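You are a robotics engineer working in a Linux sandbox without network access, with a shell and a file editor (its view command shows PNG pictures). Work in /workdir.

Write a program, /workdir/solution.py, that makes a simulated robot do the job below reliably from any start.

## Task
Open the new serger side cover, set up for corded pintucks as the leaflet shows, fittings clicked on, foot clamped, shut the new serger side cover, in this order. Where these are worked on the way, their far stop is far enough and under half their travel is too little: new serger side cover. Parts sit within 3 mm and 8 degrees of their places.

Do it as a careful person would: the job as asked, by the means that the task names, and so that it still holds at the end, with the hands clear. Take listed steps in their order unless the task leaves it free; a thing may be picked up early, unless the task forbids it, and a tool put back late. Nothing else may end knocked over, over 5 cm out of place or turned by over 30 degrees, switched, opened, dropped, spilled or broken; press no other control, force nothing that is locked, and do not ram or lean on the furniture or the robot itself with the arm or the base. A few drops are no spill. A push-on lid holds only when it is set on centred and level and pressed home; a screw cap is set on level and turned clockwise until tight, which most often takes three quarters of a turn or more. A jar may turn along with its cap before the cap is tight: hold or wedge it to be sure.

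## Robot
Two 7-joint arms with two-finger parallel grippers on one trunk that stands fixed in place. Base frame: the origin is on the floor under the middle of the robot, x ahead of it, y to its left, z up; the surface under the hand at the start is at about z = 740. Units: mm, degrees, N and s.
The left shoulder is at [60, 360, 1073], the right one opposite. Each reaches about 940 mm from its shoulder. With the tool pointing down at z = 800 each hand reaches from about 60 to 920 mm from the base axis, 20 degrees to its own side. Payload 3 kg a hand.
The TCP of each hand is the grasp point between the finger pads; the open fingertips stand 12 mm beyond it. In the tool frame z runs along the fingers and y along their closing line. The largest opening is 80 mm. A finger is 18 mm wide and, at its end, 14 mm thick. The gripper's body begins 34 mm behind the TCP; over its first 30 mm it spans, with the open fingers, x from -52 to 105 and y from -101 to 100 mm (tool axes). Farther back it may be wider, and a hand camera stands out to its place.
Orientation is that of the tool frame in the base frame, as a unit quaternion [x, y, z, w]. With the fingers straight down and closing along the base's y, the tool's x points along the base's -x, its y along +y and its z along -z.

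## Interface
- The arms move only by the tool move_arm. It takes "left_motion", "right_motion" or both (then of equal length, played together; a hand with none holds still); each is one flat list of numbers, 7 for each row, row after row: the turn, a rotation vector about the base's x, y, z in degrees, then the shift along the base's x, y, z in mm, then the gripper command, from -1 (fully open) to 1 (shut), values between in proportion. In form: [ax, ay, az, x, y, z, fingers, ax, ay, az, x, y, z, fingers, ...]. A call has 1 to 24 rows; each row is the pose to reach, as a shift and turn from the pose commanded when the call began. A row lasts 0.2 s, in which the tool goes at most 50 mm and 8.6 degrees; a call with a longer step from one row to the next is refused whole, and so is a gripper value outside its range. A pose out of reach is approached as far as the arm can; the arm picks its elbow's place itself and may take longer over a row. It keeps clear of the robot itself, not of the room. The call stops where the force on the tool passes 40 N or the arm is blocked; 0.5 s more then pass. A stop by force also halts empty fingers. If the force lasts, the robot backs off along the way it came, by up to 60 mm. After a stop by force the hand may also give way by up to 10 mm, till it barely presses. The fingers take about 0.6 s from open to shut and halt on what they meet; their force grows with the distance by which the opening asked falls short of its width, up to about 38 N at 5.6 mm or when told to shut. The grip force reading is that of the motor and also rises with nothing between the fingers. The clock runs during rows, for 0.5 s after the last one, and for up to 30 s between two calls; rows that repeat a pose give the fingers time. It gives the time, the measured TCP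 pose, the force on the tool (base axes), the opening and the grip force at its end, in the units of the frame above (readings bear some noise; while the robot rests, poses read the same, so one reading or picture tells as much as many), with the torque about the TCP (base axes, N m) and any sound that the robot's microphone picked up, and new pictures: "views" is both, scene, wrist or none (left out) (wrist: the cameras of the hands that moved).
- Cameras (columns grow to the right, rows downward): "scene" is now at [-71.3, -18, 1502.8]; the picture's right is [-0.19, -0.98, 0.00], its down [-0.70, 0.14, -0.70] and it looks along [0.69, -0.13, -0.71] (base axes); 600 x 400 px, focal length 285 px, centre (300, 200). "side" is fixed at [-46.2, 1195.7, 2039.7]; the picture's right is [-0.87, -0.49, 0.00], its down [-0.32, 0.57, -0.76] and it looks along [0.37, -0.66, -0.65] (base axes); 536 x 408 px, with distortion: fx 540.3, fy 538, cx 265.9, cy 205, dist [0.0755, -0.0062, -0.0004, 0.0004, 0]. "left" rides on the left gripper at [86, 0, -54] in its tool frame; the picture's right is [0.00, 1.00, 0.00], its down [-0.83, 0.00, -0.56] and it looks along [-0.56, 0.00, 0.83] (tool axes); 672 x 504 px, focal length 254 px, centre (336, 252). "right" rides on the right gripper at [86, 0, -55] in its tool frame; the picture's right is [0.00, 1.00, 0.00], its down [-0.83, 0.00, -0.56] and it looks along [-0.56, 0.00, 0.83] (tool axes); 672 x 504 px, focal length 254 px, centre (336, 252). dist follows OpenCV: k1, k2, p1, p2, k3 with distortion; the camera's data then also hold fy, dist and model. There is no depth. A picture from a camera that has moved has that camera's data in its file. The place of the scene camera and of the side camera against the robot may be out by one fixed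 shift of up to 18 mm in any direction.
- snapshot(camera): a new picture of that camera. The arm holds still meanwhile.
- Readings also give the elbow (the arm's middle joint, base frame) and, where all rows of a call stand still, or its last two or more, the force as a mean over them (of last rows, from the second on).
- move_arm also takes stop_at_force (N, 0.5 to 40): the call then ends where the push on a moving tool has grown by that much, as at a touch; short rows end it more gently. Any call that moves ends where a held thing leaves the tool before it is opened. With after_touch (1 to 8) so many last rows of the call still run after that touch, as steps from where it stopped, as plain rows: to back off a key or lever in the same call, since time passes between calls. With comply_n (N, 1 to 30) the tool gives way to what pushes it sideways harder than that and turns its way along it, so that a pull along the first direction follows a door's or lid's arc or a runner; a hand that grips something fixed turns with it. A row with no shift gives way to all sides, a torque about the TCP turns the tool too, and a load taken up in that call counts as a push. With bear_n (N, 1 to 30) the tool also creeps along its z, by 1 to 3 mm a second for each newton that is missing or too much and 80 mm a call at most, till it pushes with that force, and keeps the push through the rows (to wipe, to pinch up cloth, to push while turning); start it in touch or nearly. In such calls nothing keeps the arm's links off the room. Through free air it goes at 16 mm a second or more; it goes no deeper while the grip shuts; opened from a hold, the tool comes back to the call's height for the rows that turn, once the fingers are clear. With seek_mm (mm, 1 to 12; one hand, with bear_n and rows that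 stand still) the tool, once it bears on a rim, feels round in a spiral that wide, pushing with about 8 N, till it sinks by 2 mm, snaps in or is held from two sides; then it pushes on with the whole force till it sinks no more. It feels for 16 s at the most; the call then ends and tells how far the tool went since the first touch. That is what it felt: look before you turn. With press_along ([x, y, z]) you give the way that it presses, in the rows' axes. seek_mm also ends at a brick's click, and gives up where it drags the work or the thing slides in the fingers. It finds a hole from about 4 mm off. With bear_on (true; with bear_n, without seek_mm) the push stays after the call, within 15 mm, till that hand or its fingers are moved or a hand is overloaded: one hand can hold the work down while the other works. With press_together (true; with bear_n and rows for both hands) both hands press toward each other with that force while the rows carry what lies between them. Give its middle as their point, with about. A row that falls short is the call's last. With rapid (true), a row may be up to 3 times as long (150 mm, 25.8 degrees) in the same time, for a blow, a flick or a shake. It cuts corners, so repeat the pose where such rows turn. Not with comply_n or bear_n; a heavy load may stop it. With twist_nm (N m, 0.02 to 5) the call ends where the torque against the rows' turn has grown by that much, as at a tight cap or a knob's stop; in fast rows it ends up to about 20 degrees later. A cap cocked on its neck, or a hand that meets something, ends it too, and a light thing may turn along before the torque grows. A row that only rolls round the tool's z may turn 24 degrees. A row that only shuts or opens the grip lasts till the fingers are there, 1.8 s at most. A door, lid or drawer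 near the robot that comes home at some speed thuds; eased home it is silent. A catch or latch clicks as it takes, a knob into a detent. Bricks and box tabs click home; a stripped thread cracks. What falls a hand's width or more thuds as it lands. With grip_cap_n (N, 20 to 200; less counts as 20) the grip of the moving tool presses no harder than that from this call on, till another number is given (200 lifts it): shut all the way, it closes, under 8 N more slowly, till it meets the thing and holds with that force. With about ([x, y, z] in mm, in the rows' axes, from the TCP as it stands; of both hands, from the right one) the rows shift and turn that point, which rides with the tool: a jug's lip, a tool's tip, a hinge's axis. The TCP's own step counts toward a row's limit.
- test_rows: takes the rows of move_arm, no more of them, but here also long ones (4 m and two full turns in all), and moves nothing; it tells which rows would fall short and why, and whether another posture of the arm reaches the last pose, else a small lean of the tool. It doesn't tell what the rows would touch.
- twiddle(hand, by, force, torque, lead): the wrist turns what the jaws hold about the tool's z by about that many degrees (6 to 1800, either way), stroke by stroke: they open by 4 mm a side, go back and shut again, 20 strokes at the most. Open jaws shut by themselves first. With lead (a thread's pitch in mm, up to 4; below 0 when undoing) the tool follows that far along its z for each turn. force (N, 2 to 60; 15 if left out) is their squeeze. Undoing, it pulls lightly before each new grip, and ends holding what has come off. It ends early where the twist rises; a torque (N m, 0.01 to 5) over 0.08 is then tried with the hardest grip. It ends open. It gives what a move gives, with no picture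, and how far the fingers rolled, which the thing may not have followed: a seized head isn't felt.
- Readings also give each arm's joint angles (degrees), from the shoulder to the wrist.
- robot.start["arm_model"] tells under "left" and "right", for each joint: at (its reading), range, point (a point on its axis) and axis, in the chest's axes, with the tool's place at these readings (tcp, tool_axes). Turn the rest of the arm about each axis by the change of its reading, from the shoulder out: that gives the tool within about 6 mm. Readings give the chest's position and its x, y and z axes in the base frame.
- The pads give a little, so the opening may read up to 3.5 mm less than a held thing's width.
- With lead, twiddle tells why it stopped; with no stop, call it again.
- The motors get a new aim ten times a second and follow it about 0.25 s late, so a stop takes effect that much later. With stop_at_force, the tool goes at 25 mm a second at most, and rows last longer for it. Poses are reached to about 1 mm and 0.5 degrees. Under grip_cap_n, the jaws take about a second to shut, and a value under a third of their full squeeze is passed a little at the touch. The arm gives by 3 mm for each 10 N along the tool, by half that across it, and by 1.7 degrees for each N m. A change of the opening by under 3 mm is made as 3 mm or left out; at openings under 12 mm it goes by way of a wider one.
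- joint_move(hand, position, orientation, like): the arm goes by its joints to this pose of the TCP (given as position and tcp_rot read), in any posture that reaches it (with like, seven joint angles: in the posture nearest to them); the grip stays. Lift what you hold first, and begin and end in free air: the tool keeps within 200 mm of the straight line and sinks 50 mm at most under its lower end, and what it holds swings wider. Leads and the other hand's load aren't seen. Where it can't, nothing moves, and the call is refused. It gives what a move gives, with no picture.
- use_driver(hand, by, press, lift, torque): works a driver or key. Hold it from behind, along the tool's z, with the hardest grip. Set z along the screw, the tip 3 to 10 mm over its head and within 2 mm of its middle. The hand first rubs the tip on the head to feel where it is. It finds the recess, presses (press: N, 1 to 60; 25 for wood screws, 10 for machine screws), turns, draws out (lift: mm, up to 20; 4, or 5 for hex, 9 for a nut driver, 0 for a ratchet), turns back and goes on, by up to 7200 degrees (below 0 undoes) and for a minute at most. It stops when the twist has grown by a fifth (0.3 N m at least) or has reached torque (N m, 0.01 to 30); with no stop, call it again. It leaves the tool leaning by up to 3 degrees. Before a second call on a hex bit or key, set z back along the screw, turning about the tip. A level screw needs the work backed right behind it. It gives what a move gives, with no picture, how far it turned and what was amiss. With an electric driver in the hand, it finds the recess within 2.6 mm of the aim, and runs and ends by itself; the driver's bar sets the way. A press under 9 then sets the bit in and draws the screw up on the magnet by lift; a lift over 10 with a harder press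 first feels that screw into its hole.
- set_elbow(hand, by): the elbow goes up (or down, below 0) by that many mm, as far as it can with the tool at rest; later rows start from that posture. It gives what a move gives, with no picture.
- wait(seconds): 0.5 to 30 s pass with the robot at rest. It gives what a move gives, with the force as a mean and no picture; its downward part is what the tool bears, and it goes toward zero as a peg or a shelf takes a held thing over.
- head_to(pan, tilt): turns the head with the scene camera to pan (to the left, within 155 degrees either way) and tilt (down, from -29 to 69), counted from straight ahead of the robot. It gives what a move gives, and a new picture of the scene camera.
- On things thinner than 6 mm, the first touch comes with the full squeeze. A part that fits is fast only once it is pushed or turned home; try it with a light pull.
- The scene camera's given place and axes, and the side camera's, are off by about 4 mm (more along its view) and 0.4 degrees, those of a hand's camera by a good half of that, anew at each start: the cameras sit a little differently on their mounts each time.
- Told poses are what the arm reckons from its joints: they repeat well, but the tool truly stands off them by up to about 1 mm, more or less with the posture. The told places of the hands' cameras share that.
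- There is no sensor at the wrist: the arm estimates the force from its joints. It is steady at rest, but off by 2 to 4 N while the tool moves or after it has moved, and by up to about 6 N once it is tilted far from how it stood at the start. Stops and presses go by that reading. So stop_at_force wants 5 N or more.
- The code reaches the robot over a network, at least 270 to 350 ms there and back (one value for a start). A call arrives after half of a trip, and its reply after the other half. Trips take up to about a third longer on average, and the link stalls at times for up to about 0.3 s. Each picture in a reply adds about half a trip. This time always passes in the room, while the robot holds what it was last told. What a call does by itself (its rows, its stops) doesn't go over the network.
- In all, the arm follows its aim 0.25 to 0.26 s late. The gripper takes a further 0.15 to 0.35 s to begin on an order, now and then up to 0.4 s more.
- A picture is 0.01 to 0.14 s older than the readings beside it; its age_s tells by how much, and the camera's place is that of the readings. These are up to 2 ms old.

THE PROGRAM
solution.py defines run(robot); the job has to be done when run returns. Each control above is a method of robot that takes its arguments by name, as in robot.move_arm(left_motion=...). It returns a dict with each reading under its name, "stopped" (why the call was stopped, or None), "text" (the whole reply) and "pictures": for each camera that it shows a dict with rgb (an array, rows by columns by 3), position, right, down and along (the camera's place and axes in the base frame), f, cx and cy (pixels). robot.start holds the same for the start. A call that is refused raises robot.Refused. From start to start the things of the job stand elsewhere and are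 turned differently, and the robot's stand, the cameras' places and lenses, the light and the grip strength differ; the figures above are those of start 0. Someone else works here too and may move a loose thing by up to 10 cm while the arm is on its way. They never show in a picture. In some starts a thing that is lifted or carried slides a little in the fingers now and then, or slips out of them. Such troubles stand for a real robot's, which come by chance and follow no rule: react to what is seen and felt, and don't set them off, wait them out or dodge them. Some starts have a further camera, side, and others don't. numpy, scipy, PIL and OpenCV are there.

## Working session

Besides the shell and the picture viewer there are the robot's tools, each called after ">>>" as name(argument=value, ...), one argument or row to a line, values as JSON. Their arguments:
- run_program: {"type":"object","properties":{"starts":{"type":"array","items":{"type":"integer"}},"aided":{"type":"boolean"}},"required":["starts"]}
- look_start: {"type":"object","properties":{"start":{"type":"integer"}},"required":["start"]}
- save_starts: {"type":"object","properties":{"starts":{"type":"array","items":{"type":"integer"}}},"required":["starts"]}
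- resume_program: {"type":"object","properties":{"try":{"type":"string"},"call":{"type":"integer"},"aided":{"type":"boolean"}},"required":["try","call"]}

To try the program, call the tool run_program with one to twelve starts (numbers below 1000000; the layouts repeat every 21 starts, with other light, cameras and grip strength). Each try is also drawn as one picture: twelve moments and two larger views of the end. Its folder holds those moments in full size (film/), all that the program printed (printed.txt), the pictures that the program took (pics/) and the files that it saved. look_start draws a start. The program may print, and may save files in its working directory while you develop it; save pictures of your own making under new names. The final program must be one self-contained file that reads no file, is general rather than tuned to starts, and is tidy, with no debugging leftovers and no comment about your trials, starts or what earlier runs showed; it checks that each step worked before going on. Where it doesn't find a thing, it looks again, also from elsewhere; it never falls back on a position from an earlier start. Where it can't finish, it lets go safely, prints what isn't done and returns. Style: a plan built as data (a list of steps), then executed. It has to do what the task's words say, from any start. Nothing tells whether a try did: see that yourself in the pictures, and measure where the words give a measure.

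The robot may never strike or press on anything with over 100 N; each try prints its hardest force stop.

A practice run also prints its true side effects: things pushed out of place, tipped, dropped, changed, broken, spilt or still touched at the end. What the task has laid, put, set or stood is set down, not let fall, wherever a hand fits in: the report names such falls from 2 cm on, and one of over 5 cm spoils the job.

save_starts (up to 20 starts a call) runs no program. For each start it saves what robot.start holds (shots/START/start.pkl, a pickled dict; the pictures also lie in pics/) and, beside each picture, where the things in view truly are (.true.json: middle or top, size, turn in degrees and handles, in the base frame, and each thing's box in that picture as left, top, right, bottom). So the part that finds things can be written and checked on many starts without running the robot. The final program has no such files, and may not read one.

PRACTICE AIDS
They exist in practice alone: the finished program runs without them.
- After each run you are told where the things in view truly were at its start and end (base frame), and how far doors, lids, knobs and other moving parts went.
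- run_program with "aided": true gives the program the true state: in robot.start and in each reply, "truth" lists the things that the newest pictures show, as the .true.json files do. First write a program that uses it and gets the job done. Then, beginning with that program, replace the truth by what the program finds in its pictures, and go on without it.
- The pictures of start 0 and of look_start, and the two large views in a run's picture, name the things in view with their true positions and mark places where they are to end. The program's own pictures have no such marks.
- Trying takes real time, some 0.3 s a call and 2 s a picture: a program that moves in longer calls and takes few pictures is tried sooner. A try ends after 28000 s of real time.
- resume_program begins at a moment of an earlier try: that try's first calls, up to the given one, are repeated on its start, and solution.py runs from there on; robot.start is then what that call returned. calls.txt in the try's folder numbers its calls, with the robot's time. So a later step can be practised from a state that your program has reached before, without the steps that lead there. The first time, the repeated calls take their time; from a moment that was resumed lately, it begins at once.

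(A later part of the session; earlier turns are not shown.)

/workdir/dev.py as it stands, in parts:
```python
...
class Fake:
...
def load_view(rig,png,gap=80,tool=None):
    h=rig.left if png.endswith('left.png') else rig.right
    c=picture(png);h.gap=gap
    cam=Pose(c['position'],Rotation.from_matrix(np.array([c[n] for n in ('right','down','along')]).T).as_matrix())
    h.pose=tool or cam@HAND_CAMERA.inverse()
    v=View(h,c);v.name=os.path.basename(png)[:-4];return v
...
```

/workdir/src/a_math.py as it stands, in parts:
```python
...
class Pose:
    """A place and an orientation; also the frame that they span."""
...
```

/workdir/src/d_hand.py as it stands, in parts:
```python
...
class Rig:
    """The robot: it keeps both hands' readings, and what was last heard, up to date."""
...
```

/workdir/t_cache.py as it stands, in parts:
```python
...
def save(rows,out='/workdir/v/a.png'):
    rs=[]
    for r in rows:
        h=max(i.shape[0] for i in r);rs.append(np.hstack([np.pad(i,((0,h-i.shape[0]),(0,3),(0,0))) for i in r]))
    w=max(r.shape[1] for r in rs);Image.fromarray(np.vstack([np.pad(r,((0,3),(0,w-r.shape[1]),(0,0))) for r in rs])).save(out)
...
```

```bash
cd /workdir && cat src/k_job.py devtail.py
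```

```text
# ---------------------------------------------------------------- the steps

FOOT_READY, FOOT_SEAT, GUIDE_SEAT = (-60.8, -70.4, BED), (-29.5, -70.4, BED), (-74.2, -66.7, 849.0)
BAR_DEPTH = 35.0


class Job(Worker):
    """Each step raises Trouble unless it has seen, felt or heard that it worked, and may then be begun anew."""

    def survey(self):
        hands = self.left, self.right
        for hand in hands:
            self.park(hand)
        views = self.look_round(*hands)
        found = calibrate(hands, views)
        missing = self.bench.find_all(views)
        if missing and missing != ["foot"]:
            raise Trouble(f"not found: {', '.join(missing)}")
        self.bench.map_clutter(views, found)

    def inspect(self, *parts):
        """Takes a close look at the foot or the guide with the left hand."""
        hand, known = self.left, next(part for part in parts if part.pose)
        hand.opening = OPEN
        self.park(self.right)
        outlooks = (placed(pointing(azimuth, tilt), known.pose.p, (35, 0, distance))
                    for distance in (75, 120) for azimuth in (0, -45, -90) for tilt in (0, 15))
        if not any(self.try_travel(hand, outlook) for outlook in outlooks):
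            raise Trouble(f"no way to look at the {known.name}")
        view, centre = hand.look(), known.pose.p
        for part in parts:
            if not self.bench.find(part, [view], around(centre, 130, 2)):
                part.pose = None
                raise Trouble(f"the {part.name} isn't to be seen")
        return view

    def look_at_plate(self):
        self.left.opening = OPEN
        self.travel(self.left, self.on_serger(-115, -70, 925, 0, 0, (0, 0, 0)))
        return self.left.look()

    def lay_foot(self):
        hand, foot = self.left, self.parts["foot"]
        self.inspect(*(part for part in (self.parts["guide"], foot) if part.loose))
        low = -2.5 if foot.pose.p[2] > TABLE + 10 and foot.pose.p[2] < BED - 10 else 1.0
        pose = foot.pose @ placed(pointing(90, 30), vec(0, -8, low), PAD_TIP)
        hand.opening = 34
        self.travel(hand, pose.shifted(45 * Z), [pose])
        hand.go_exactly(hand.aim)
        self.take(hand, foot, pose)
        hand.must_go(pose.shifted(45 * Z), step=10)
        goal = self.bench.serger @ level(*FOOT_READY, -90) @ self.hold.pose.inverse()
        back = self.bench.serger.R @ vec(-15, 0, 20)
        self.travel(hand, goal.shifted(back), [goal])
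        self.hold.check()
        self.set_down(goal, 7, 4)
        self.let_go(28, hand.pose.shifted(back))
        if not self.bench.measure(foot, [self.look_at_plate()]):
            foot.pose = None
            raise Trouble("the foot isn't on the needle plate")

    def stage_guide(self):
        hand, guide = self.left, self.parts["guide"]
        self.inspect(guide)
        base, solids = guide.pose.at((3, 0, 0)), self.obstacles(hand, "guide", "table")
        pose = max((GUIDE.grasp(base, guide.pose.yaw, tilt) for tilt in (0, 8, 16, 24)),
                   key=lambda pose: clearance(solids, carried(hand_balls(26), pose), ROOMY))
        hand.opening = 26
        self.travel(hand, pose.shifted(45 * Z), [pose])
        hand.go_exactly(hand.aim)
        self.take(hand, guide, pose)
        hand.must_go(pose.shifted(45 * Z), step=10)
        for place in self.bench.free_places((-80, 220), (140, 400), (-10, 260)):
            stand = Pose(place, self.bench.serger.R @ turn(Z, -100))
            goal, again = stand @ self.hold.pose.inverse(), self.tube_grasp(stand, 6.4)
            if hand.arm_room(solids, [again.shifted(40 * Z), again]) > ROOMY and \
                    self.try_travel(hand, goal.shifted(35 * Z), [goal]):
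                break
        else:
            raise Trouble("no free place for the guide")
        self.hold.check()
        self.set_down(goal, 7)
        self.let_go(26, hand.pose.shifted(45 * Z))
        self.confirm(hand, guide, stand, 12)

    def cover_grasp(self, angle):
        handle = self.bench.cover_frame(angle).at((-29.5, 5.5, 83))
        return placed(pointing(self.bench.serger.yaw + 90, angle / 5 - 80), handle, (7, 0, 8))

    def swing_cover(self, angle):
        hand, start, heard = self.left, self.bench.cover, len(self.rig.sounds)
        arc = [self.cover_grasp(a) for a in np.linspace(start, angle + 3, int(abs(angle - start) / 2) + 2)]
        hand.opening = 56
        self.travel(hand, arc[0].backed(45), arc)
        with self.reaching_in(hand):
            hand.touch(arc[0], 5, 9)
            self.close_on(hand, "cover's handle", 40)
            hand.play(arc[1:] + arc[-1:])
            for beyond in range(1, -11, -2) if angle == 0 else ():
                if self.rig.heard(heard) or not hand.go(self.cover_grasp(beyond), step=1.5):
                    break
            self.bench.cover = float(min(np.arange(0, COVER_TRAVEL + 1),
                                         key=lambda a: np.linalg.norm(self.cover_grasp(a).p - hand.pose.p)))
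            if hand.gap < 30 or abs(self.bench.cover - angle) > 4 or angle == 0 and not self.rig.heard(heard):
                raise Trouble("the cover hasn't come along")
        self.bench.cover = angle

    def slide_foot(self):
        hand, foot = self.left, self.parts["foot"]
        seat = self.bench.serger @ level(*FOOT_SEAT, -90)
        if not self.bench.measure(foot, [self.look_at_plate()]):
            raise Trouble("the foot isn't on the needle plate")
        grasp = placed(pointing(90, 48), vec(0, -16, 1.3), PAD_TIP)
        pose, back = foot.pose @ grasp, self.bench.serger.R @ vec(-25, 0, 15)
        hand.opening = 30
        self.travel(hand, pose.shifted(back), [pose])
        hand.go_exactly(pose.shifted(4 * Z), step=8)
        hand.touch(pose.shifted(-4 * Z), 1)
        grasp.p[2] += hand.pose.p[2] - pose.p[2] + 0.3
        goal = seat @ grasp
        with self.reaching_in(hand, goal.shifted(back)):
            hand.go_exactly(foot.pose @ grasp)
            self.close_on(hand, "foot", FOOT.gap)
            hand.go_exactly(goal.shifted(-20 * self.bench.serger.R[:, 0]), step=2, stop_at_force=15)
            hand.go_exactly(goal, step=1.5, stop_at_force=15)
        foot.pose = seat
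        self.bench.measure(foot, [self.look_at_plate()])

    def lever_push(self, angle, lift=0.0):
        u, _, z = Pose(LEVER_PIVOT, turn(Y, -angle)).at((-23, 0, 0))
        return self.on_serger(u - 10, 37.2, z + 8 + lift, 90, -78, (-9, 0, 12))

    def clamp_foot(self):
        hand, aside = self.left, 35 * self.bench.serger.R[:, 1]
        hand.opening = 0
        self.travel(hand, self.lever_push(0, 12).shifted(aside), [self.lever_push(0), self.lever_push(60)])
        hand.go_exactly(self.lever_push(0, 6), step=6, stop_at_force=9)
        heard = len(self.rig.sounds)
        with self.reaching_in(hand, self.lever_push(45, 6), self.lever_push(45, 8).shifted(aside)):
            hand.play([self.lever_push(angle) for angle in range(0, 41, 3)])
            for angle in range(45, 90, 6):
                clicked = self.rig.heard(heard)
                if not hand.go(self.lever_push(angle), step=1.3) or clicked:
                    break
        if not self.rig.heard(heard):
            raise Trouble("the lever hasn't clicked down")
        self.parts["foot"].loose = False

    @staticmethod
    def tube_grasp(guide, height):
        return guide @ placed(pointing(90, 28), vec(4, -2.5, height), PAD_TIP)

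    def seat_guide(self):
        hand, guide = self.left, self.parts["guide"]
        seat = self.bench.serger @ level(*GUIDE_SEAT, -90)
        self.inspect(guide)
        pose = self.tube_grasp(guide.pose, 6.4)
        hand.opening = 14
        self.travel(hand, pose.shifted(25 * Z), [pose])
        self.bench.measure(guide, [hand.look()])
        pose = self.tube_grasp(guide.pose, 6.4)
        hand.go_exactly(pose.shifted(11 * Z), step=8)
        hand.must_go(pose.shifted(3 * Z), step=4)
        hand.touch(pose.shifted(-4 * Z), 0.7, 5)
        height = 6.7 + hand.pose.p[2] - pose.p[2]
        with self.reaching_in(hand, pose.shifted(25 * Z)):
            if abs(height - 6.7) > 2.5:
                raise Trouble("the fingers don't come down beside the guide's tube")
            hand.go(self.tube_grasp(guide.pose, height))
            self.close_on(hand, "guide", 9.5)
            self.hold = Hold(hand, guide)
        hand.must_go(pose.shifted(40 * Z), step=10)
        goal = self.tube_grasp(seat, height)
        self.travel(hand, goal.shifted(25 * Z), [goal])
        self.hold.check()
        for offset in ((0, 0), (-1.5, 0), (1.5, 0), (0, 1.5), (-2.5, 1), (2.5, 1)):
            shift = self.bench.serger.R @ vec(*offset, 0)
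            if self.set_down(goal.shifted(shift), 9) < 3.5:
                break
        else:
            raise Trouble("the guide doesn't go into its pocket")
        self.let_go(16, hand.pose.shifted(22 * Z))
        hand.grip(0)
        top = self.on_serger(*self.bench.serger.local(seat.at((4, 0, 15.5)) + shift), 0, 28)
        hand.go_exactly(top.shifted(5 * Z), step=5)
        with self.reaching_in(hand, top.shifted(25 * Z)):
            hand.touch(top.shifted(-4 * Z), 1, 5)
            if not hand.press():
                raise Trouble("the guide hasn't snapped in")
        guide.pose, guide.loose = seat, False

    def mount(self, names, pin, height, snaps=False):
        """Puts one of the named parts on a pin."""
        parts = [self.parts[name] for name in names if self.parts[name].loose]
        if any(part.pose is None for part in parts):
            raise Trouble(f"the {parts[0].name} isn't to be seen")
        part = None
        while part not in parts:
            part, legs = Chooser(self.bench, (self.right, self.left)).next_move(parts, self.bench.seat(pin, height))
            for take, leave in legs:
                snapped = self.carry(part, take, leave, snaps and leave.spot.ground[0] == f"pin {pin}")
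        if snaps and not snapped:
            raise Trouble(f"the {part.name} hasn't snapped on")
        part.loose = False

    def raise_bar(self):
        bar = self.parts["bar"]
        mast = Spot(self.bench.serger @ level(*MAST, MAST_TOP - BAR_DEPTH), ("mast",), BAR_DEPTH + 18)
        part = None
        while part is not bar:
            part, legs = Chooser(self.bench, (self.right, self.left)).next_move([bar], mast)
            for take, leave in legs:
                self.carry(part, take, leave)
        bar.pose = level(*mast.pose.p, bar.pose.yaw)

    def see_bar(self):
        """Measures how the bar is turned in the mast, from below."""
        hand, bar = self.right, self.parts["bar"]
        base, yaw = bar.pose.p, bar.pose.yaw
        azimuths = sorted(range(-30, 91, 15), key=lambda azimuth: abs(azimuth - hand.azimuth(hand.aim.R)))
        for azimuth in azimuths:
            if self.try_travel(hand, BAR.grasp(base, azimuth, 78).backed(150)):
                score, pose = best_fit([hand.look()], BAR.shape, [level(*base, yaw + by) for by in range(-30, 31, 5)],
                                       (1, 1, 1, 0.5, 0.5, 5), reaches=(10, 6, 3, 2))
                if score > SURE:
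                    bar.pose = level(*base, pose.yaw)
                    return wrapped(self.bench.serger.yaw + 90 - pose.yaw)
        raise Trouble("the thread bar isn't to be seen in the mast")

    def bar_arc(self, by):
        """Poses that turn the bar in the mast as much of an angle as the arm can, and the angle that they make."""
        hand, bar = self.right, self.parts["bar"]
        solids, own = self.obstacles(hand, "bar"), hand_balls(BAR.opening)
        for angle in by * vec(1, 0.7, 0.45, 0.25):
            best = (GOOD, None)
            turned = [solid.moved(bar.pose @ level(0, 0, 0, angle)) for solid in BAR.body]
            for tilt, roll in itertools.product((78, -78), sorted(range(-170, 171, 10), key=abs)):
                arc = [BAR.grasp(bar.pose.p, hand.middle + roll + a, tilt) for a in np.linspace(0, angle, 7)]
                way = [arc[0].backed(45), *arc, arc[-1].backed(45)]
                room = min(ROOMY, *map(hand.chain.spare, way), clearance(solids, [carried(own, p) for p in way]).min(),
                           clearance(bar.solids(), [carried(PALM, p) for p in way[:2]]).min())
                if room > best[0] and abs(roll + angle) < 175:
                    room = min(room, hand.arm_room(solids, way), hand.arm_room(bar.solids(), way[:2]),
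                               hand.arm_room(turned, way[-2:]))
                    best = (room, arc) if room > best[0] else best
            if best[1]:
                return best[1], angle
        raise Trouble("no way to turn the thread bar")

    def turn_bar(self):
        hand, bar = self.right, self.parts["bar"]
        hand.opening = BAR.opening
        for _ in range(7):
            error = self.see_bar()
            arc, angle = self.bar_arc(error)
            self.travel(hand, arc[0].backed(45), arc)
            with self.reaching_in(hand):
                hand.touch(arc[0], 6, 9)
                self.close_on(hand, "thread bar", BAR.gap)
                hand.play(hand.sweep(hand.aim, arc, swing=4) + arc[-1:])
                bar.pose = bar.pose @ level(0, 0, 0, wrapped(hand.pose.yaw - arc[0].yaw))
                if abs(error) < 4 and hand.press():
                    bar.loose = False
            if not bar.loose:
                if abs(self.see_bar()) > 7:
                    raise Trouble("the thread bar has snapped in askew")
                return
        raise Trouble("the thread bar hasn't snapped in")

    def stand_clear(self):
        for hand in (self.left, self.right):
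            self.park(hand)


# ---------------------------------------------------------------- the plan

HOLDERS = ("holder 1", "holder 2", "holder 3")
PLAN = [
    ("look the table over", Job.survey),
    ("lay the foot ready on the needle plate", Job.lay_foot),
    ("stand the guide ready, clear of the cover", Job.stage_guide),
    ("open the side cover", Job.swing_cover, COVER_TRAVEL),
    ("slide the foot under the presser bar", Job.slide_foot),
    ("clamp the foot with the lever", Job.clamp_foot),
    ("click the guide into its pocket", Job.seat_guide),
    ("put a cone holder on the middle pin", Job.mount, HOLDERS, 1, DECK),
    ("put a cone holder on the left pin", Job.mount, HOLDERS, 0, DECK),
    ("put a cone holder on the right pin", Job.mount, HOLDERS, 2, DECK),
    ("put the yellow cone on the middle pin", Job.mount, ["yellow cone"], 1, DECK + 4),
    ("put the orange cone on the left pin", Job.mount, ["orange cone"], 0, DECK + 4),
    ("put the blue cone on the right pin", Job.mount, ["blue cone"], 2, DECK + 4),
    ("put the cord reel on the front pin", Job.mount, ["reel"], 3, DECK),
    ("click the cap on over the reel", Job.mount, ["cap"], 3, DECK + 36, True),
    ("stand the thread bar in the mast", Job.raise_bar),
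    ("turn the bar's long arm to the left and click it home", Job.turn_bar),
    ("shut the side cover", Job.swing_cover, 0.0),
    ("take the hands clear", Job.stand_clear)]
TRIES = 5


def carry_out(job, title, action, *arguments):
    """Does one step, beginning anew after each trouble. False if it can't be done."""
    for attempt in range(TRIES):
        try:
            if attempt:
                job.recover()
            action(job, *arguments)
            print(f"done: {title}")
            return True
        except Trouble as trouble:
            print(f"trouble: {title}: {trouble}")
    return False


def run(robot):
    job = Job(robot)
    for number, step in enumerate(PLAN):
        if not carry_out(job, *step):
            for action in (job.recover, job.stand_clear):
                with contextlib.suppress(Trouble):
                    action()
            print("not done:", "; ".join(title for title, *_ in PLAN[number:]))
            return


# ---- dev logging
import pickle as _pickle, time as _time, traceback as _tb, builtins as _b
_LOG=open('log.txt','w');_VIEWS=[];_S={'n':0,'job':None}
def _r(x,n=1): return np.round(np.asarray(x,float),n).tolist()
def _log(*a):
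    j=_S['job'];_b.print(f"[{_S['n']} t{j.rig.reply.get('time',0):.0f}]" if j else '',*a,file=_LOG,flush=True)
def print(*a):
    _log('#####',*a)
    if not str(a[0]).startswith('done'): _b.print(f"[{_S['n']}]",*a)
def _loc(p):
    F=_S['job'].bench.serger
    return _r(F.local(p) if F else p)
def _pp(P):
    if P is None: return None
    F=_S['job'].bench.serger
    return f"{_loc(P.p)} yaw {wrapped(P.yaw-(F.yaw if F else 0)):.1f} lean {math.degrees(math.acos(min(1,abs(P.R[2,2])))):.1f}"
def _wrap(cls,name,post):
    f=getattr(cls,name)
    def g(self,*a,**k):
        t=_time.process_time();out=f(self,*a,**k);post(self,out,_time.process_time()-t,*a,**k);return out
    setattr(cls,name,g)
_call=Rig.call
def _c(self,control,**k):
    n=len(self.sounds);_S['n']+=1;out=_call(self,control,**k)
    if self.halt or len(self.sounds)>n or control!='move_arm' or 'seek_mm' in k:
        h=self.left if 'left_motion' in k or k.get('hand')=='left' else self.right
        _log('  call',control,h.side,_loc(h.pose.p),'F',_r(h.force),'gap',h.gap,self.sounds[n:],(self.halt or '')[:90],[l for l in out['text'].splitlines() if l.split(':')[0].split('_')[0].split()[0] not in('left','right','time','chest','head','stopped','heard')][:3] if 'seek_mm' in k else '')
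    return out
Rig.call=_c
def _look(h,v,t):
    _VIEWS.append(dict(n=_S['n'],side=h.side,tool=(h.pose.p,h.pose.R),gap=h.gap,truth=h.rig.reply.get('truth')));_log('  look',h.side,_loc(h.pose.p),f'az {h.azimuth(h.pose.R):.0f} tilt {tilt_of(h.pose.R):.0f} gap {h.gap}')
_wrap(Hand,'look',_look)
_wrap(Hand,'touch',lambda h,o,t,*a,**k:_log('  touch short',_r(o),_loc(h.pose.p)))
_wrap(Hand,'press',lambda h,o,t,*a,**k:_log('  press',o,_loc(h.pose.p)))
_wrap(Hand,'grip',lambda h,o,t,*a,**k:_log('  grip',a,h.gap))
_wrap(Hand,'plan',lambda h,o,t,s,g,*a,**k:(o is None or t>2) and _log('  plan',h.side,_loc(g.p),f'az {h.azimuth(g.R):.0f} tilt {tilt_of(g.R):.0f}',o and len(o),f'{t:.1f}s',_r(h.joints,0)))
_wrap(Worker,'set_down',lambda w,o,t,*a,**k:_log('  set_down height',_r(o)))
_wrap(Worker,'feel_in',lambda w,o,t,*a,**k:_log('  feel_in height',_r(o)))
_wrap(Bench,'find',lambda b,o,t,p,*a,**k:_log('  find',p.name,o,_pp(p.pose),f'{t:.1f}s'))
_wrap(Bench,'find_serger',lambda b,o,t,*a,**k:_log('  serger',b.serger and (_r(b.serger.p),_r(b.serger.yaw,2))))
_meas=Bench.measure
def _m(b,p,views,*a,**k):
    before=p.pose;o=_meas(b,p,views,*a,**k)
    import sys
    if sys._getframe(1).f_code.co_name!='review' or not o: _log('  measure',sys._getframe(1).f_code.co_name,p.name,o,_pp(p.pose),'by',_r(p.pose.p-before.p),_r(fit(views,p.kind.shape,p.pose,(0,)*6,reaches=(2,))[1],2))
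    return o
Bench.measure=_m
_wrap(Hold,'see',lambda h,o,t,v,s:_log('  in hand',o and (_r(o.p-s.p),_r(rotation_vector(o.R@s.R.T)))))
_wrap(Job,'see_bar',lambda j,o,t:_log('  bar error',_r(o)))
_wrap(Chooser,'next_move',lambda c,o,t,*a:_log('  move',o[0].name,[(a.hand.side,round(tilt_of(a.pose.R)),round(a.hand.azimuth(a.pose.R)),round(a.score),_r(a.loaded,0),round(a.hand.azimuth(b.pose.R)),round(b.score),b.spot.ground[0],b.spot.short) for a,b in o[1]],f'{t:.0f}s'))
_init=Job.__init__
def _i(self,robot): _init(self,robot);_S['job']=self
Job.__init__=_i
_run=run
def run(robot):
    try: _run(robot)
    except Exception: _b.print(_tb.format_exc()[-900:]);_log(_tb.format_exc())
    j=_S['job'];F=j.bench.serger
    _pickle.dump(dict(views=_VIEWS,corr={h.side:(h.correction.p,h.correction.R) for h in (j.left,j.right)},serger=F and (F.p,F.R)),open('views.pkl','wb'))
    _b.print('calls',_S['n'],'cpu',round(_time.process_time()))
```

>>> run_program(
  starts=[0],
)

```text
start 0: the program ran to its end; ended at 181 s after 61 calls; force stops 0; side effects: none; picture: runs/028_start0/film.png
truly, at the start (base frame, mm): new serger side cover middle [479.0, 31.0, 809.0], turned to -0.0 degrees (shut 0.0, open 55.0); corded tuck foot middle [593.0, 250.0, 764.0], turned -81.0 degrees; cone holder middle [605.0, -250.0, 762.0], turned -110.0 degrees; serger cone middle [760.0, -444.0, 796.0], turned -95.0 degrees; cone holder middle [587.0, -406.0, 762.0], turned -95.0 degrees; serger cone middle [675.0, -543.0, 796.0], turned -88.0 degrees; cone holder middle [547.0, -521.0, 762.0], turned -95.0 degrees; serger cone middle [663.0, -399.0, 796.0], turned -106.0 degrees; cord reel middle [394.0, -301.0, 758.0], turned -106.0 degrees; pintuck guide middle [605.0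, 200.0, 763.0], turned -81.0 degrees; reel cap middle [512.0, -310.0, 746.0], turned -103.0 degrees; thread bar middle [830.0, -279.0, 840.0], turned -177.0 degrees; new serger stitch length dial middle [622.0, -233.0, 962.0], turned to 90.0 degrees (shut 0.0, open 180.0); new serger hem selector middle [571.0, -182.0, 964.0], slid to -0.0 (shut 0.0, open 14.0); new serger presser foot lever middle [491.0, 98.0, 912.0], turned to 0.0 degrees (shut 0.0, open 50.0); new serger speed slider middle [526.0, -50.0, 959.0], slid to 0.0 (shut 0.0, open 20.0)
truly, at the end (base frame, mm): new serger side cover middle [479.0, 31.0, 809.0], turned to -0.0 degrees (shut 0.0, open 55.0); corded tuck foot middle [593.0, 250.0, 764.0], turned -81.0 degrees; cone holder middle [605.0, -250.0, 762.0], turned -110.0 degrees; serger cone middle [760.0, -444.0, 796.0], turned -95.0 degrees; cone holder middle [587.0, -406.0, 762.0], turned -95.0 degrees; serger cone middle [675.0, -543.0, 796.0], turned -88.0 degrees; cone holder middle [547.0, -521.0, 762.0], turned -95.0 degrees; serger cone middle [663.0, -399.0, 796.0], turned -106.0 degrees; cord reel middle [394.0, -301.0, 758.0], turned -106.0 degrees; pintuck guide middle [605.0, 200.0, 763.0], turned -81.0 degrees; reel cap middle [512.0, -310.0, 746.0], turned -103.0 degrees; thread bar middle [830.0, -279.0, 840.0], turned -177.0 degrees; attachment rest middle [596.0, 222.0, 750.0], turned -81.0 degrees; new serger presser foot lever middle [491.0, 98.0, 912.0], turned to 0.0 degrees (shut 0.0, open 50.0); new serger presser bar middle [550.0, 7.0, 898.0], slid to 0.0 (shut 0.0, open 7.0); new serger feed dog middle [514.0, -6.0, 850.0], slid to 0.0 (shut 0.0, open 5.0)
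truly, parts that move: new serger side cover turns from 0 (shut) to 55 (open) degrees: -0 at the start, -0 to -0 on the way, -0 at the end; new serger stitch length dial turns from 0 (shut) to 180 (open) degrees: 90 at the start, 90 to 90 on the way, 90 at the end; new serger hem selector slides from 0 (shut) to 14 (open) mm: -0 at the start, -0 to -0 on the way, -0 at the end; new serger presser foot lever turns from 0 (shut) to 50 (open) degrees: 0 at the start, 0 to 0 on the way, 0 at the end; new serger speed slider slides from 0 (shut) to 20 (open) mm: 0 at the start, 0 to 0 on the way, 0 at the end; new serger threading door turns from 0 (shut) to 85 (open) degrees: -0 at the start, -0 to -0 on the way, -0 at the end; new serger needle bar slides from 0 (shut) to 14 (open) mm: -0 at the start, -0 to -0 on the way, -0 at the end; new serger presser bar slides from 0 (shut) to 7 (open) mm: 0 at the start, 0 to 0 on the way, 0 at the end
[29] trouble: lay the foot ready on the needle plate: the foot isn't to be seen
[59] trouble: lay the foot ready on the needle plate: the left hand finds no way
[61] trouble: lay the foot ready on the needle plate: the left hand was stopped: stopped in row 12 (left hand): the arm was blocked; the commanded pose is now the measured one
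[61] trouble: lay the foot ready on the needle plate: no way to look at the guide
[61] trouble: lay the foot ready on the needle plate: no way to look at the guide
[61] not done: lay the foot ready on the needle plate; stand the guide ready, clear of the cover; open the side cover; slide the foot under the presser bar; clamp the foot with the lever; click the guide into its pocket; put a cone holder on the middle pin; put a cone holder on the left pin; put a cone holder on the right pin; put the yellow cone on the middle pin; put the orange cone on the left pin; put the blue cone on the right pin; put the cord reel on the front pin; click the cap on over the reel; stand the thread bar in the mast; turn the bar's long arm to the left and click it home; shut the side cover; take the hands clear
calls 61 cpu 51
```

```bash
cd /workdir && cat runs/028_start0/log.txt | cut -c1-220; ls runs/028_start0/pics | head -80; cat dev.py t_fit.py t_cache.py
```

```text
[4 t8]   look left [429.7, 329.8, 1220.1] az -10 tilt 8 gap 80.2
[6 t13]   look left [380.1, 90.5, 1200.0] az 15 tilt 22 gap 80.2
[8 t18]   look left [620.2, 230.1, 1219.9] az 20 tilt -20 gap 80.2
[10 t22]   look left [619.6, 439.8, 1200.8] az -60 tilt 10 gap 80.2
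[12 t26]   look left [679.5, 299.6, 1199.8] az -105 tilt -8 gap 80.2
[15 t33]   look right [430.2, -450.0, 1219.8] az 5 tilt 8 gap 80.2
[17 t37]   look right [380.1, -189.9, 1199.9] az -5 tilt 22 gap 80.2
[19 t42]   look right [659.8, -380.3, 1220.5] az -30 tilt -20 gap 80.2
[21 t48]   look right [560.8, -749.7, 1200.0] az -20 tilt 10 gap 80.2
[23 t52]   look right [619.2, -619.8, 1200.0] az 60 tilt 10 gap 80.2
[25 t56]   look right [699.9, -500.0, 1200.8] az 105 tilt -8 gap 80.2
[25 t56]   serger ([518.0, 70.0, 0.0], 20.06)
[25 t56]   find guide True [126.5, 92.0, 756.0] yaw -97.9 lean 0.0 4.0s
[25 t56]   find foot True [132.4, 143.4, 760.0] yaw -101.8 lean 0.0 1.2s
[25 t56]   find reel True [-243.7, -306.6, 740.0] yaw -20.1 lean 0.0 1.0s
[25 t56]   find cap True [-135.1, -356.1, 740.0] yaw -20.1 lean 0.0 0.5s
[25 t56]   find bar True [134.5, -428.4, 750.0] yaw -17.3 lean 0.3 2.5s
[25 t56]   find holder 1 True [-175.4, -565.4, 740.0] yaw -20.1 lean 0.0 1.0s
[25 t56]   find holder 2 True [-97.8, -471.1, 740.0] yaw -20.1 lean 0.0 1.0s
[25 t56]   find holder 3 True [-27.9, -331.6, 740.0] yaw -20.1 lean 0.0 1.0s
[25 t56]   find orange cone True [52.1, -566.2, 740.0] yaw -20.1 lean 0.0 0.8s
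[25 t56]   find yellow cone True [-62.6, -630.4, 740.0] yaw -20.1 lean 0.0 0.8s
[25 t56]   find blue cone True [-23.8, -491.3, 740.0] yaw -20.1 lean 0.0 0.9s
[25 t56] ##### done: look the table over
[29 t89]   look left [159.9, 80.7, 830.7] az 0 tilt 0 gap 80.2
[29 t89]   find guide True [126.1, 92.3, 756.0] yaw -101.6 lean 0.0 0.4s
[29 t89]   find foot False [132.4, 143.4, 760.0] yaw -101.8 lean 0.0 0.8s
[29 t89] ##### trouble: lay the foot ready on the needle plate: the foot isn't to be seen
[32 t98]   look left [6.6, 274.4, 1220.8] az -10 tilt 8 gap 80.2
[34 t103]   look left [-123.0, 66.1, 1199.2] az 15 tilt 22 gap 80.2
[36 t107]   look left [151.0, 115.5, 1219.6] az 20 tilt -20 gap 80.2
[38 t112]   look left [222.2, 312.2, 1199.9] az -60 tilt 10 gap 80.2
[40 t116]   look left [231.7, 160.2, 1199.8] az -105 tilt -8 gap 80.2
[43 t122]   look right [-261.3, -458.5, 1220.1] az 5 tilt 8 gap 80.2
[45 t127]   look right [-218.3, -196.4, 1199.7] az -5 tilt 22 gap 80.2
[47 t132]   look right [-20.5, -471.9, 1220.1] az -30 tilt -20 gap 80.2
[49 t138]   look right [-242.6, -784.0, 1199.7] az -20 tilt 10 gap 80.2
[51 t142]   look right [-140.3, -683.0, 1200.3] az 60 tilt 10 gap 80.2
[53 t146]   look right [-24.5, -598.1, 1199.9] az 105 tilt -8 gap 80.2
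[53 t146]   find foot True [132.5, 143.4, 760.0] yaw -100.8 lean 0.0 0.8s
[54 t151]   plan left [159.0, 80.3, 831.0] az 0 tilt 0 None 1.2s [-53.0, -48.0, 30.0, 127.0, 22.0, 96.0, -29.0]
[54 t151]   plan left [139.7, 87.4, 837.5] az 0 tilt 15 None 0.0s [-53.0, -48.0, 30.0, 127.0, 22.0, 96.0, -29.0]
[54 t151]   plan left [140.9, 60.6, 831.0] az -45 tilt 0 None 0.0s [-53.0, -48.0, 30.0, 127.0, 22.0, 96.0, -29.0]
[57 t162]   look left [132.1, 80.2, 836.8] az -45 tilt 15 gap 80.2
[57 t162]   find guide True [126.4, 92.4, 756.0] yaw -102.0 lean 0.0 0.4s
[57 t162]   find foot True [210.7, 51.9, 855.0] yaw 40.8 lean 0.0 0.7s
[57 t162]   plan left [214.8, 47.2, 915.9] az -209 tilt 30 None 0.0s [-5.0, 26.0, 20.0, 130.0, -3.0, 13.0, -30.0]
[59 t171]   call joint_move left [-4.5, 331.4, 1250.0] F [0.2, -1.2, -0.4] gap 33.8 []  
[59 t171]   plan left [214.8, 47.2, 915.9] az -209 tilt 30 None 0.0s [6.0, -39.0, -6.0, 128.0, -4.0, 90.0, 1.0]
[59 t171] ##### trouble: lay the foot ready on the needle plate: the left hand finds no way
[59 t171]   plan left [159.2, 80.3, 831.0] az 0 tilt 0 None 1.2s [6.0, -39.0, -6.0, 128.0, -4.0, 90.0, 1.0]
[59 t171]   plan left [139.9, 87.4, 837.5] az 0 tilt 15 None 0.0s [6.0, -39.0, -6.0, 128.0, -4.0, 90.0, 1.0]
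[59 t171]   plan left [141.1, 60.6, 831.0] az -45 tilt 0 None 0.0s [6.0, -39.0, -6.0, 128.0, -4.0, 90.0, 1.0]
[61 t181]   call move_arm left [123.4, 96.0, 840.4] F [0.7, -0.5, 0.1] gap 79.4 [] stopped in row 12 (left hand): the arm was blocked; the commanded pose is now the measured 
[61 t181] ##### trouble: lay the foot ready on the needle plate: the left hand was stopped: stopped in row 12 (left hand): the arm was blocked; the commanded pose is now the measured one
[61 t181]   plan left [159.2, 80.3, 831.0] az 0 tilt 0 None 1.5s [60.0, 30.0, -41.0, 127.0, 62.0, 28.0, -75.0]
[61 t181]   plan left [139.9, 87.4, 837.5] az 0 tilt 15 None 0.0s [60.0, 30.0, -41.0, 127.0, 62.0, 28.0, -75.0]
[61 t181]   plan left [141.1, 60.6, 831.0] az -45 tilt 0 None 0.0s [60.0, 30.0, -41.0, 127.0, 62.0, 28.0, -75.0]
[61 t181]   plan left [132.4, 79.3, 837.5] az -45 tilt 15 None 0.7s [60.0, 30.0, -41.0, 127.0, 62.0, 28.0, -75.0]
[61 t181]   plan left [114.3, 59.5, 831.0] az -90 tilt 0 None 1.2s [60.0, 30.0, -41.0, 127.0, 62.0, 28.0, -75.0]
[61 t181]   plan left [121.4, 78.8, 837.5] az -90 tilt 15 None 1.6s [60.0, 30.0, -41.0, 127.0, 62.0, 28.0, -75.0]
[61 t181]   plan left [159.2, 80.3, 876.0] az 0 tilt 0 None 1.6s [60.0, 30.0, -41.0, 127.0, 62.0, 28.0, -75.0]
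[61 t181]   plan left [128.9, 91.4, 881.0] az 0 tilt 15 None 0.0s [60.0, 30.0, -41.0, 127.0, 62.0, 28.0, -75.0]
[61 t181]   plan left [141.1, 60.6, 876.0] az -45 tilt 0 None 0.0s [60.0, 30.0, -41.0, 127.0, 62.0, 28.0, -75.0]
[61 t181]   plan left [127.5, 89.9, 881.0] az -45 tilt 15 None 1.4s [60.0, 30.0, -41.0, 127.0, 62.0, 28.0, -75.0]
[61 t181]   plan left [114.3, 59.5, 876.0] az -90 tilt 0 None 1.2s [60.0, 30.0, -41.0, 127.0, 62.0, 28.0, -75.0]
[61 t181]   plan left [125.4, 89.8, 881.0] az -90 tilt 15 None 1.7s [60.0, 30.0, -41.0, 127.0, 62.0, 28.0, -75.0]
[61 t181] ##### trouble: lay the foot ready on the needle plate: no way to look at the guide
[61 t181]   plan left [159.2, 80.3, 831.0] az 0 tilt 0 None 1.6s [60.0, 30.0, -41.0, 127.0, 62.0, 28.0, -75.0]
[61 t181]   plan left [139.9, 87.4, 837.5] az 0 tilt 15 None 0.0s [60.0, 30.0, -41.0, 127.0, 62.0, 28.0, -75.0]
[61 t181]   plan left [141.1, 60.6, 831.0] az -45 tilt 0 None 0.0s [60.0, 30.0, -41.0, 127.0, 62.0, 28.0, -75.0]
[61 t181]   plan left [132.4, 79.3, 837.5] az -45 tilt 15 None 0.7s [60.0, 30.0, -41.0, 127.0, 62.0, 28.0, -75.0]
[61 t181]   plan left [114.3, 59.5, 831.0] az -90 tilt 0 None 1.3s [60.0, 30.0, -41.0, 127.0, 62.0, 28.0, -75.0]
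[61 t181]   plan left [121.4, 78.8, 837.5] az -90 tilt 15 None 1.6s [60.0, 30.0, -41.0, 127.0, 62.0, 28.0, -75.0]
[61 t181]   plan left [159.2, 80.3, 876.0] az 0 tilt 0 None 1.5s [60.0, 30.0, -41.0, 127.0, 62.0, 28.0, -75.0]
[61 t181]   plan left [128.9, 91.4, 881.0] az 0 tilt 15 None 0.0s [60.0, 30.0, -41.0, 127.0, 62.0, 28.0, -75.0]
[61 t181]   plan left [141.1, 60.6, 876.0] az -45 tilt 0 None 0.0s [60.0, 30.0, -41.0, 127.0, 62.0, 28.0, -75.0]
[61 t181]   plan left [127.5, 89.9, 881.0] az -45 tilt 15 None 1.4s [60.0, 30.0, -41.0, 127.0, 62.0, 28.0, -75.0]
[61 t181]   plan left [114.3, 59.5, 876.0] az -90 tilt 0 None 1.2s [60.0, 30.0, -41.0, 127.0, 62.0, 28.0, -75.0]
[61 t181]   plan left [125.4, 89.8, 881.0] az -90 tilt 15 None 1.6s [60.0, 30.0, -41.0, 127.0, 62.0, 28.0, -75.0]
[61 t181] ##### trouble: lay the foot ready on the needle plate: no way to look at the guide
[61 t181]   plan left [-4.5, 331.7, 1250.0] az 0 tilt 0 None 1.5s [60.0, 30.0, -41.0, 127.0, 62.0, 28.0, -75.0]
[61 t181] ##### not done: lay the foot ready on the needle plate; stand the guide ready, clear of the cover; open the side cover; slide the foot under the presser bar; clamp the foot with the lever; click the guide into 
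000_left.json
000_left.png
000_right.json
000_right.png
000_scene.json
000_scene.png
000_side.json
000_side.png
005_left.json
005_left.png
008_left.json
008_left.png
010_left.json
010_left.png
013_left.json
013_left.png
016_left.json
016_left.png
020_right.json
020_right.png
023_right.json
023_right.png
026_right.json
026_right.png
029_right.json
029_right.png
031_right.json
031_right.png
034_right.json
034_right.png
040_left.json
040_left.png
044_left.json
044_left.png
047_left.json
047_left.png
049_left.json
049_left.png
052_left.json
052_left.png
055_left.json
055_left.png
059_right.json
059_right.png
061_right.json
061_right.png
064_right.json
064_right.png
066_right.json
066_right.png
069_right.json
069_right.png
071_right.json
071_right.png
077_left.json
077_left.png
import sys,glob,pickle,json
sys.path.insert(0,'/workdir')
def source(): return ''.join(open(f).read() for f in sorted(glob.glob('/workdir/src/*.py')))
import os
if open('/workdir/built.py').read()!=source():
    open(f'/workdir/built.{os.getpid()}','w').write(source());os.replace(f'/workdir/built.{os.getpid()}','/workdir/built.py')
from built import *
class Fake:
    class Refused(Exception):pass
    def __init__(s,n): s.start=pickle.load(open(f'/workdir/shots/{n}/start.pkl','rb'))
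def things(s):
    th={}
    for f in sorted(glob.glob(f'/workdir/shots/{s}/pics/*.true.json')):
        for t in json.load(open(f))['things']: th.setdefault((t['name'],tuple(t['centre'])),t)
    return list(th.values())
def true_frame(s):
    p=[t for t in things(s) if 'side cover' in t['name']][0]['pivot'];return level(p[0],p[1],0,20)
import os
from PIL import Image
def picture(png):
    c=json.load(open(png[:-4]+'.json'));c['rgb']=np.array(Image.open(png).convert('RGB'));return c
def load_view(rig,png,gap=80,tool=None):
    h=rig.left if png.endswith('left.png') else rig.right
    c=picture(png);h.gap=gap
    cam=Pose(c['position'],Rotation.from_matrix(np.array([c[n] for n in ('right','down','along')]).T).as_matrix())
    h.pose=tool or cam@HAND_CAMERA.inverse()
    v=View(h,c);v.name=os.path.basename(png)[:-4];return v
def survey_views(run,n=12):
    s=int(run.split('start')[1]);rig=Rig(Fake(s%21))
    fs=sorted(glob.glob(f'/workdir/runs/{run}/pics/*_left.png')+glob.glob(f'/workdir/runs/{run}/pics/*_right.png'))[:n]
    P=pickle.load(open(f'/workdir/runs/{run}/poses.pkl','rb'))
    return rig,[load_view(rig,f,p[3],Pose(p[1],p[2])) for f,p in zip(fs[2:],P)],s%21
def show(c): return np.round(np.r_[c.p,rotation_vector(c.R)],2)
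from t_cache import *
SHAPES={'holder':HOLDER.shape,'reel':REEL.shape,'cap':CAP.shape,'foot':FOOT.shape,'guide':GUIDE.shape,'stand':STAND.shape,**{c:cone_kind(c).shape for c in ('orange','yellow','blue')}}
def overlay(v,shape,pose,half=40,s=4,gain=1.0,found=True):
    c=v.project(pose.at(np.vstack([p for _,p in shape.pieces] or [shape.edges.reshape(-1,3)]))).mean(0).round().astype(int)
    M=np.array([[s,0,-(c[0]-half)*s],[0,s,-(c[1]-half)*s]],float)
    im=cv2.warpAffine(np.uint8(np.clip(v.raw/v.white*220*gain,0,255)),M,(2*half*s,2*half*s),flags=cv2.INTER_CUBIC)
    for col,spots,n in shape.outline(v,pose):
        px=v.project(pose.at(spots))
        if not len(px): continue
        off,clear=edges_near(v,col,px,n,2)
        for p,o,k in zip(px,off,clear):
            q=M@np.r_[p,1];cv2.circle(im,tuple(int(round(x)) for x in q),1 if s>3 else 0,(0,255,0) if k and abs(o)<1.2 else (255,0,255),-1)
    cv2.putText(im,getattr(v,'name',''),(2,10),0,0.35,(255,255,0))
    return im
KIND={'cone holder':'holder','cord reel':'reel','reel cap':'cap','corded tuck foot':'foot','pintuck guide':'guide'}
def truth(s,vs=None):
    out=[]
    for t in things(s):
        if t['name'] in KIND: out.append((KIND[t['name']],level(*t['centre'][:2],t['foot_top_z'][0],t['yaw'])))
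        if t['name']=='thread bar':
            B=level(*t['centre'][:2],740,t['yaw']+180);out.append(('stand',Pose(B.at((-40,-6.5,0)),B.R)))
        if t['name']=='serger cone':
            p=level(*t['centre'][:2],740)
            k=max(('orange','yellow','blue'),key=lambda c:sum(v.tinted(c,p.at((0,0,50))) for v in vs)) if vs else 'cone'
            out.append((k,p))
    return out
if __name__=='__main__':
    import time
    for run in RUNS:
        rig,vs,s=cached(run);line=[]
        for k,p in sorted(truth(s,vs),key=lambda t:t[0]):
            o=k in('foot','guide','stand')
            q,sh=fit(vs,SHAPES[k],p.shifted(vec(3,-3,0)),(10,10,0,0,0,10*o))
            d=q.p-p.p;line.append(f"{k[:3]}({d[0]:.1f},{d[1]:.1f}{f',{wrapped(q.yaw-p.yaw):.0f}' if o else ''}){support(sh)*100:.0f}")
        print(s,' '.join(line))
from dev import *
RUNS=['026_start0','026_start13']+[f'027_start{s}' for s in (1,2,4,6,9,15,17,19)]
def cached(run):
    rig,vs,s=survey_views(run)
    f=f'/workdir/v/cal_{run}.pkl'
    if not os.path.exists(f):
        calibrate([rig.left,rig.right],vs);pickle.dump([(h.correction.p,h.correction.R) for h in (rig.left,rig.right)],open(f,'wb'))
    for h,c in zip((rig.left,rig.right),pickle.load(open(f,'rb'))): h.correction=Pose(*c)
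    for v in vs: v.pose=v.told@v.hand.correction
    return rig,vs,s
def plane(vs,F,org,ex,ey,xr,yr,s):
    xs=np.arange(xr[0],xr[1],np.sign(xr[1]-xr[0])/s);ys=np.arange(yr[0],yr[1],np.sign(yr[1]-yr[0])/s)
    A,B=np.meshgrid(xs,ys);P=F.at(vec(*org)+A[...,None]*vec(*ex)+B[...,None]*vec(*ey));out=[]
    for v in vs:
        px=v.project(P);c=v.colours(px).astype(np.float16);c[~v.shows(px)]=np.nan;out.append(c)
    return out
def gridded(im,xr,yr,s,grid=10,gain=200):
    im=np.ascontiguousarray(np.clip(np.nan_to_num(im)*gain,0,255).astype(np.uint8))
    gx=range(int(np.ceil(min(xr)/grid))*grid,int(max(xr))+1,grid);gy=range(int(np.ceil(min(yr)/grid))*grid,int(max(yr))+1,grid)
    for i,x in enumerate(gx):
        px=int(round(abs(x-xr[0])*s))
        if grid*s>=35 or i%2==0: cv2.putText(im,str(x),(px-10,10),0,0.33,(255,0,255),1)
        for y in gy: cv2.drawMarker(im,(px,int(round(abs(y-yr[0])*s))),(0,255,255),cv2.MARKER_CROSS,2)
    for y in gy: cv2.putText(im,str(y),(0,int(abs(y-yr[0])*s)+4),0,0.33,(255,0,255),1)
    return im
def save(rows,out='/workdir/v/a.png'):
    rs=[]
    for r in rows:
        h=max(i.shape[0] for i in r);rs.append(np.hstack([np.pad(i,((0,h-i.shape[0]),(0,3),(0,0))) for i in r]))
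    w=max(r.shape[1] for r in rs);Image.fromarray(np.vstack([np.pad(r,((0,3),(0,w-r.shape[1]),(0,0))) for r in rs])).save(out)
def med(ims):
    import warnings;warnings.simplefilter('ignore')
    h=ims[0].shape[0];out=[]
    for r in range(0,h,16):
        a=np.stack([i[r:r+16] for i in ims]).astype(np.float32);n=(~np.isnan(a)).sum(0);a=np.sort(a,0)
        out.append(np.take_along_axis(a,np.maximum((n-1)//2,0)[None],0)[0])
    return np.vstack(out)
if __name__=='__main__':
    fr=[];tp=[];bd=[]
    for run in RUNS:
        rig,vs,s=cached(run);F=true_frame(s);print(run,show(rig.left.correction),show(rig.right.correction))
        front=[v for v in vs if F.local(v.pose.p)[0]<-170]
        fr+=plane(front,F,(-34,0,0),(0,1,0),(0,0,1),(40,-320),(1000,840),3)
        tp+=plane(vs,F,(0,0,1016),(0,1,0),(1,0,0),(40,-320),(80,-30),3)[::2]
        bd+=plane(front,F,(0,0,854),(0,1,0),(1,0,0),(40,-320),(-20,-140),3)
    save([[gridded(med(fr),(40,-320),(1000,840),3,gain=260)],[gridded(med(tp),(40,-320),(80,-30),3)],[gridded(med(bd),(40,-320),(-20,-140),3)]])
```

View /workdir/runs/028_start0/film.png

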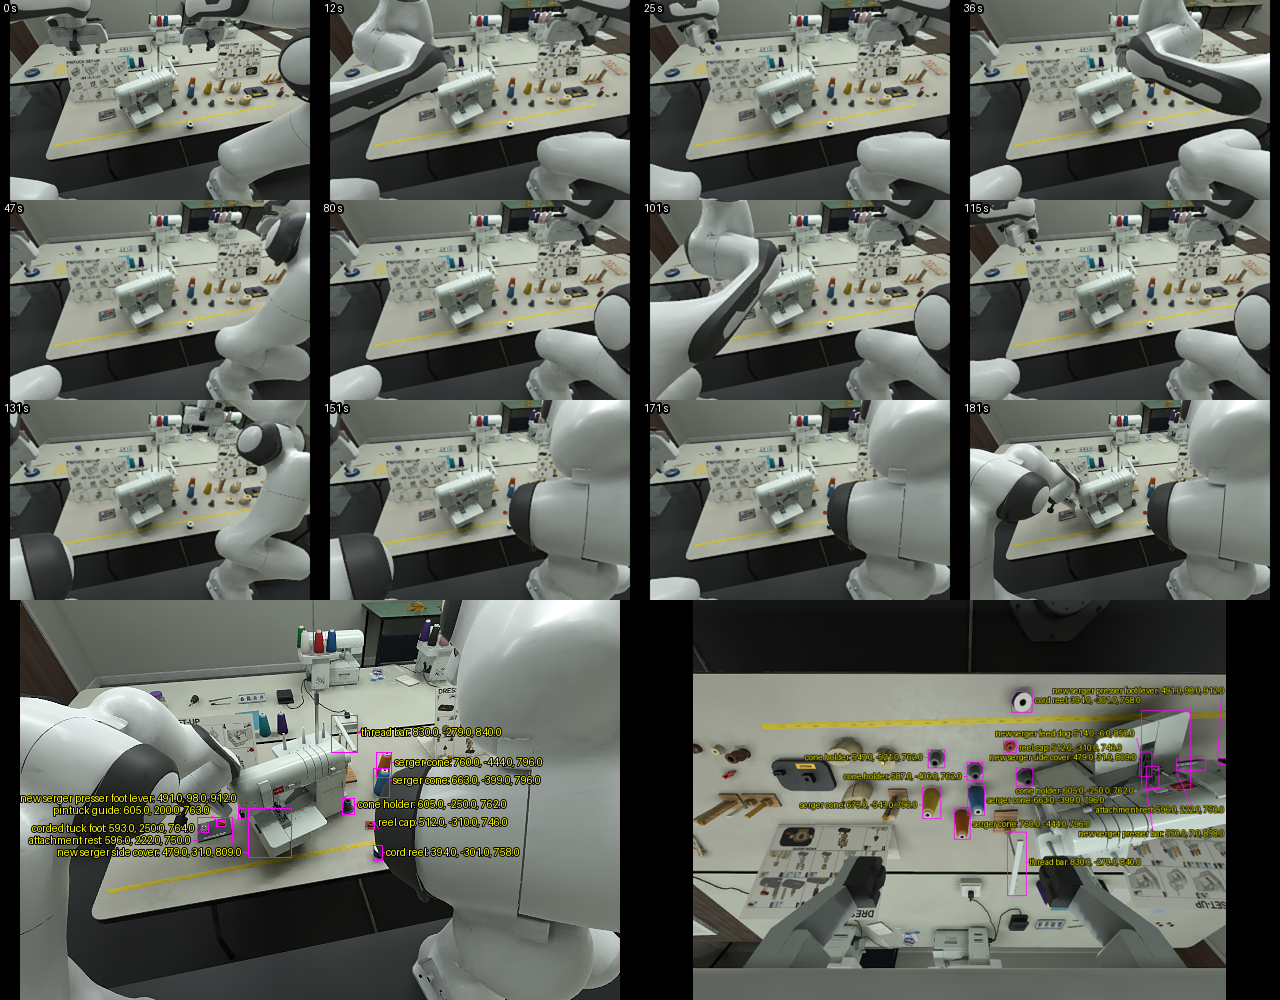

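```bash
cd /workdir && cat > t_run.py <<'E'
from t_fit import *
def load(run):
    """views of a full dev run, keyed by call number"""
    import re
    d=[x for x in glob.glob(f'/workdir/runs/{run}*') if os.path.isdir(x)][0]
    s=int(d.split('start')[1]);rig=Rig(Fake(s%21))
    P=pickle.load(open(d+'/views.pkl','rb'))
    for h in (rig.left,rig.right): h.correction=Pose(*P['corr'][h.side])
    fs=sorted(glob.glob(d+'/pics/*_left.png')+glob.glob(d+'/pics/*_right.png'))[2:]
    assert len(fs)==len(P['views']),(len(fs),len(P['views']))
    class L(dict):
        def __missing__(self,n):
            k=[i for i,v in enumerate(P['views']) if v['n']==n][0];v=P['views'][k]
            self[n]=load_view(rig,fs[k],v['gap'],Pose(*v['tool']));self[n].truth=v.get('truth');self[n].name=str(n);return self[n]
    V=L();V.ns=[v['n'] for v in P['views']]
    return rig,V,(Pose(*P['serger']) if P['serger'] else None),s
E
export OMP_NUM_THREADS=1; python - <<'E'
from t_run import *
rig,V,F,s=load('028')
save([[V[29].raw,V[57].raw]])
E
head -70 runs/028_start0/calls.txt | cut -c1-150 | tail -20
```

```text
42 121.3 s move_arm
43 122.5 s move_arm
44 125.9 s move_arm
45 127.0 s move_arm
46 131.2 s move_arm
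47 132.3 s move_arm
48 136.8 s move_arm
49 137.9 s move_arm
50 141.2 s move_arm
51 142.2 s move_arm
52 144.9 s move_arm
53 146.1 s move_arm
54 150.9 s move_arm
55 158.0 s move_arm
56 161.3 s move_arm
57 162.4 s move_arm
58 169.0 s move_arm
59 170.8 s joint_move
60 177.8 s move_arm
61 180.9 s move_arm
```

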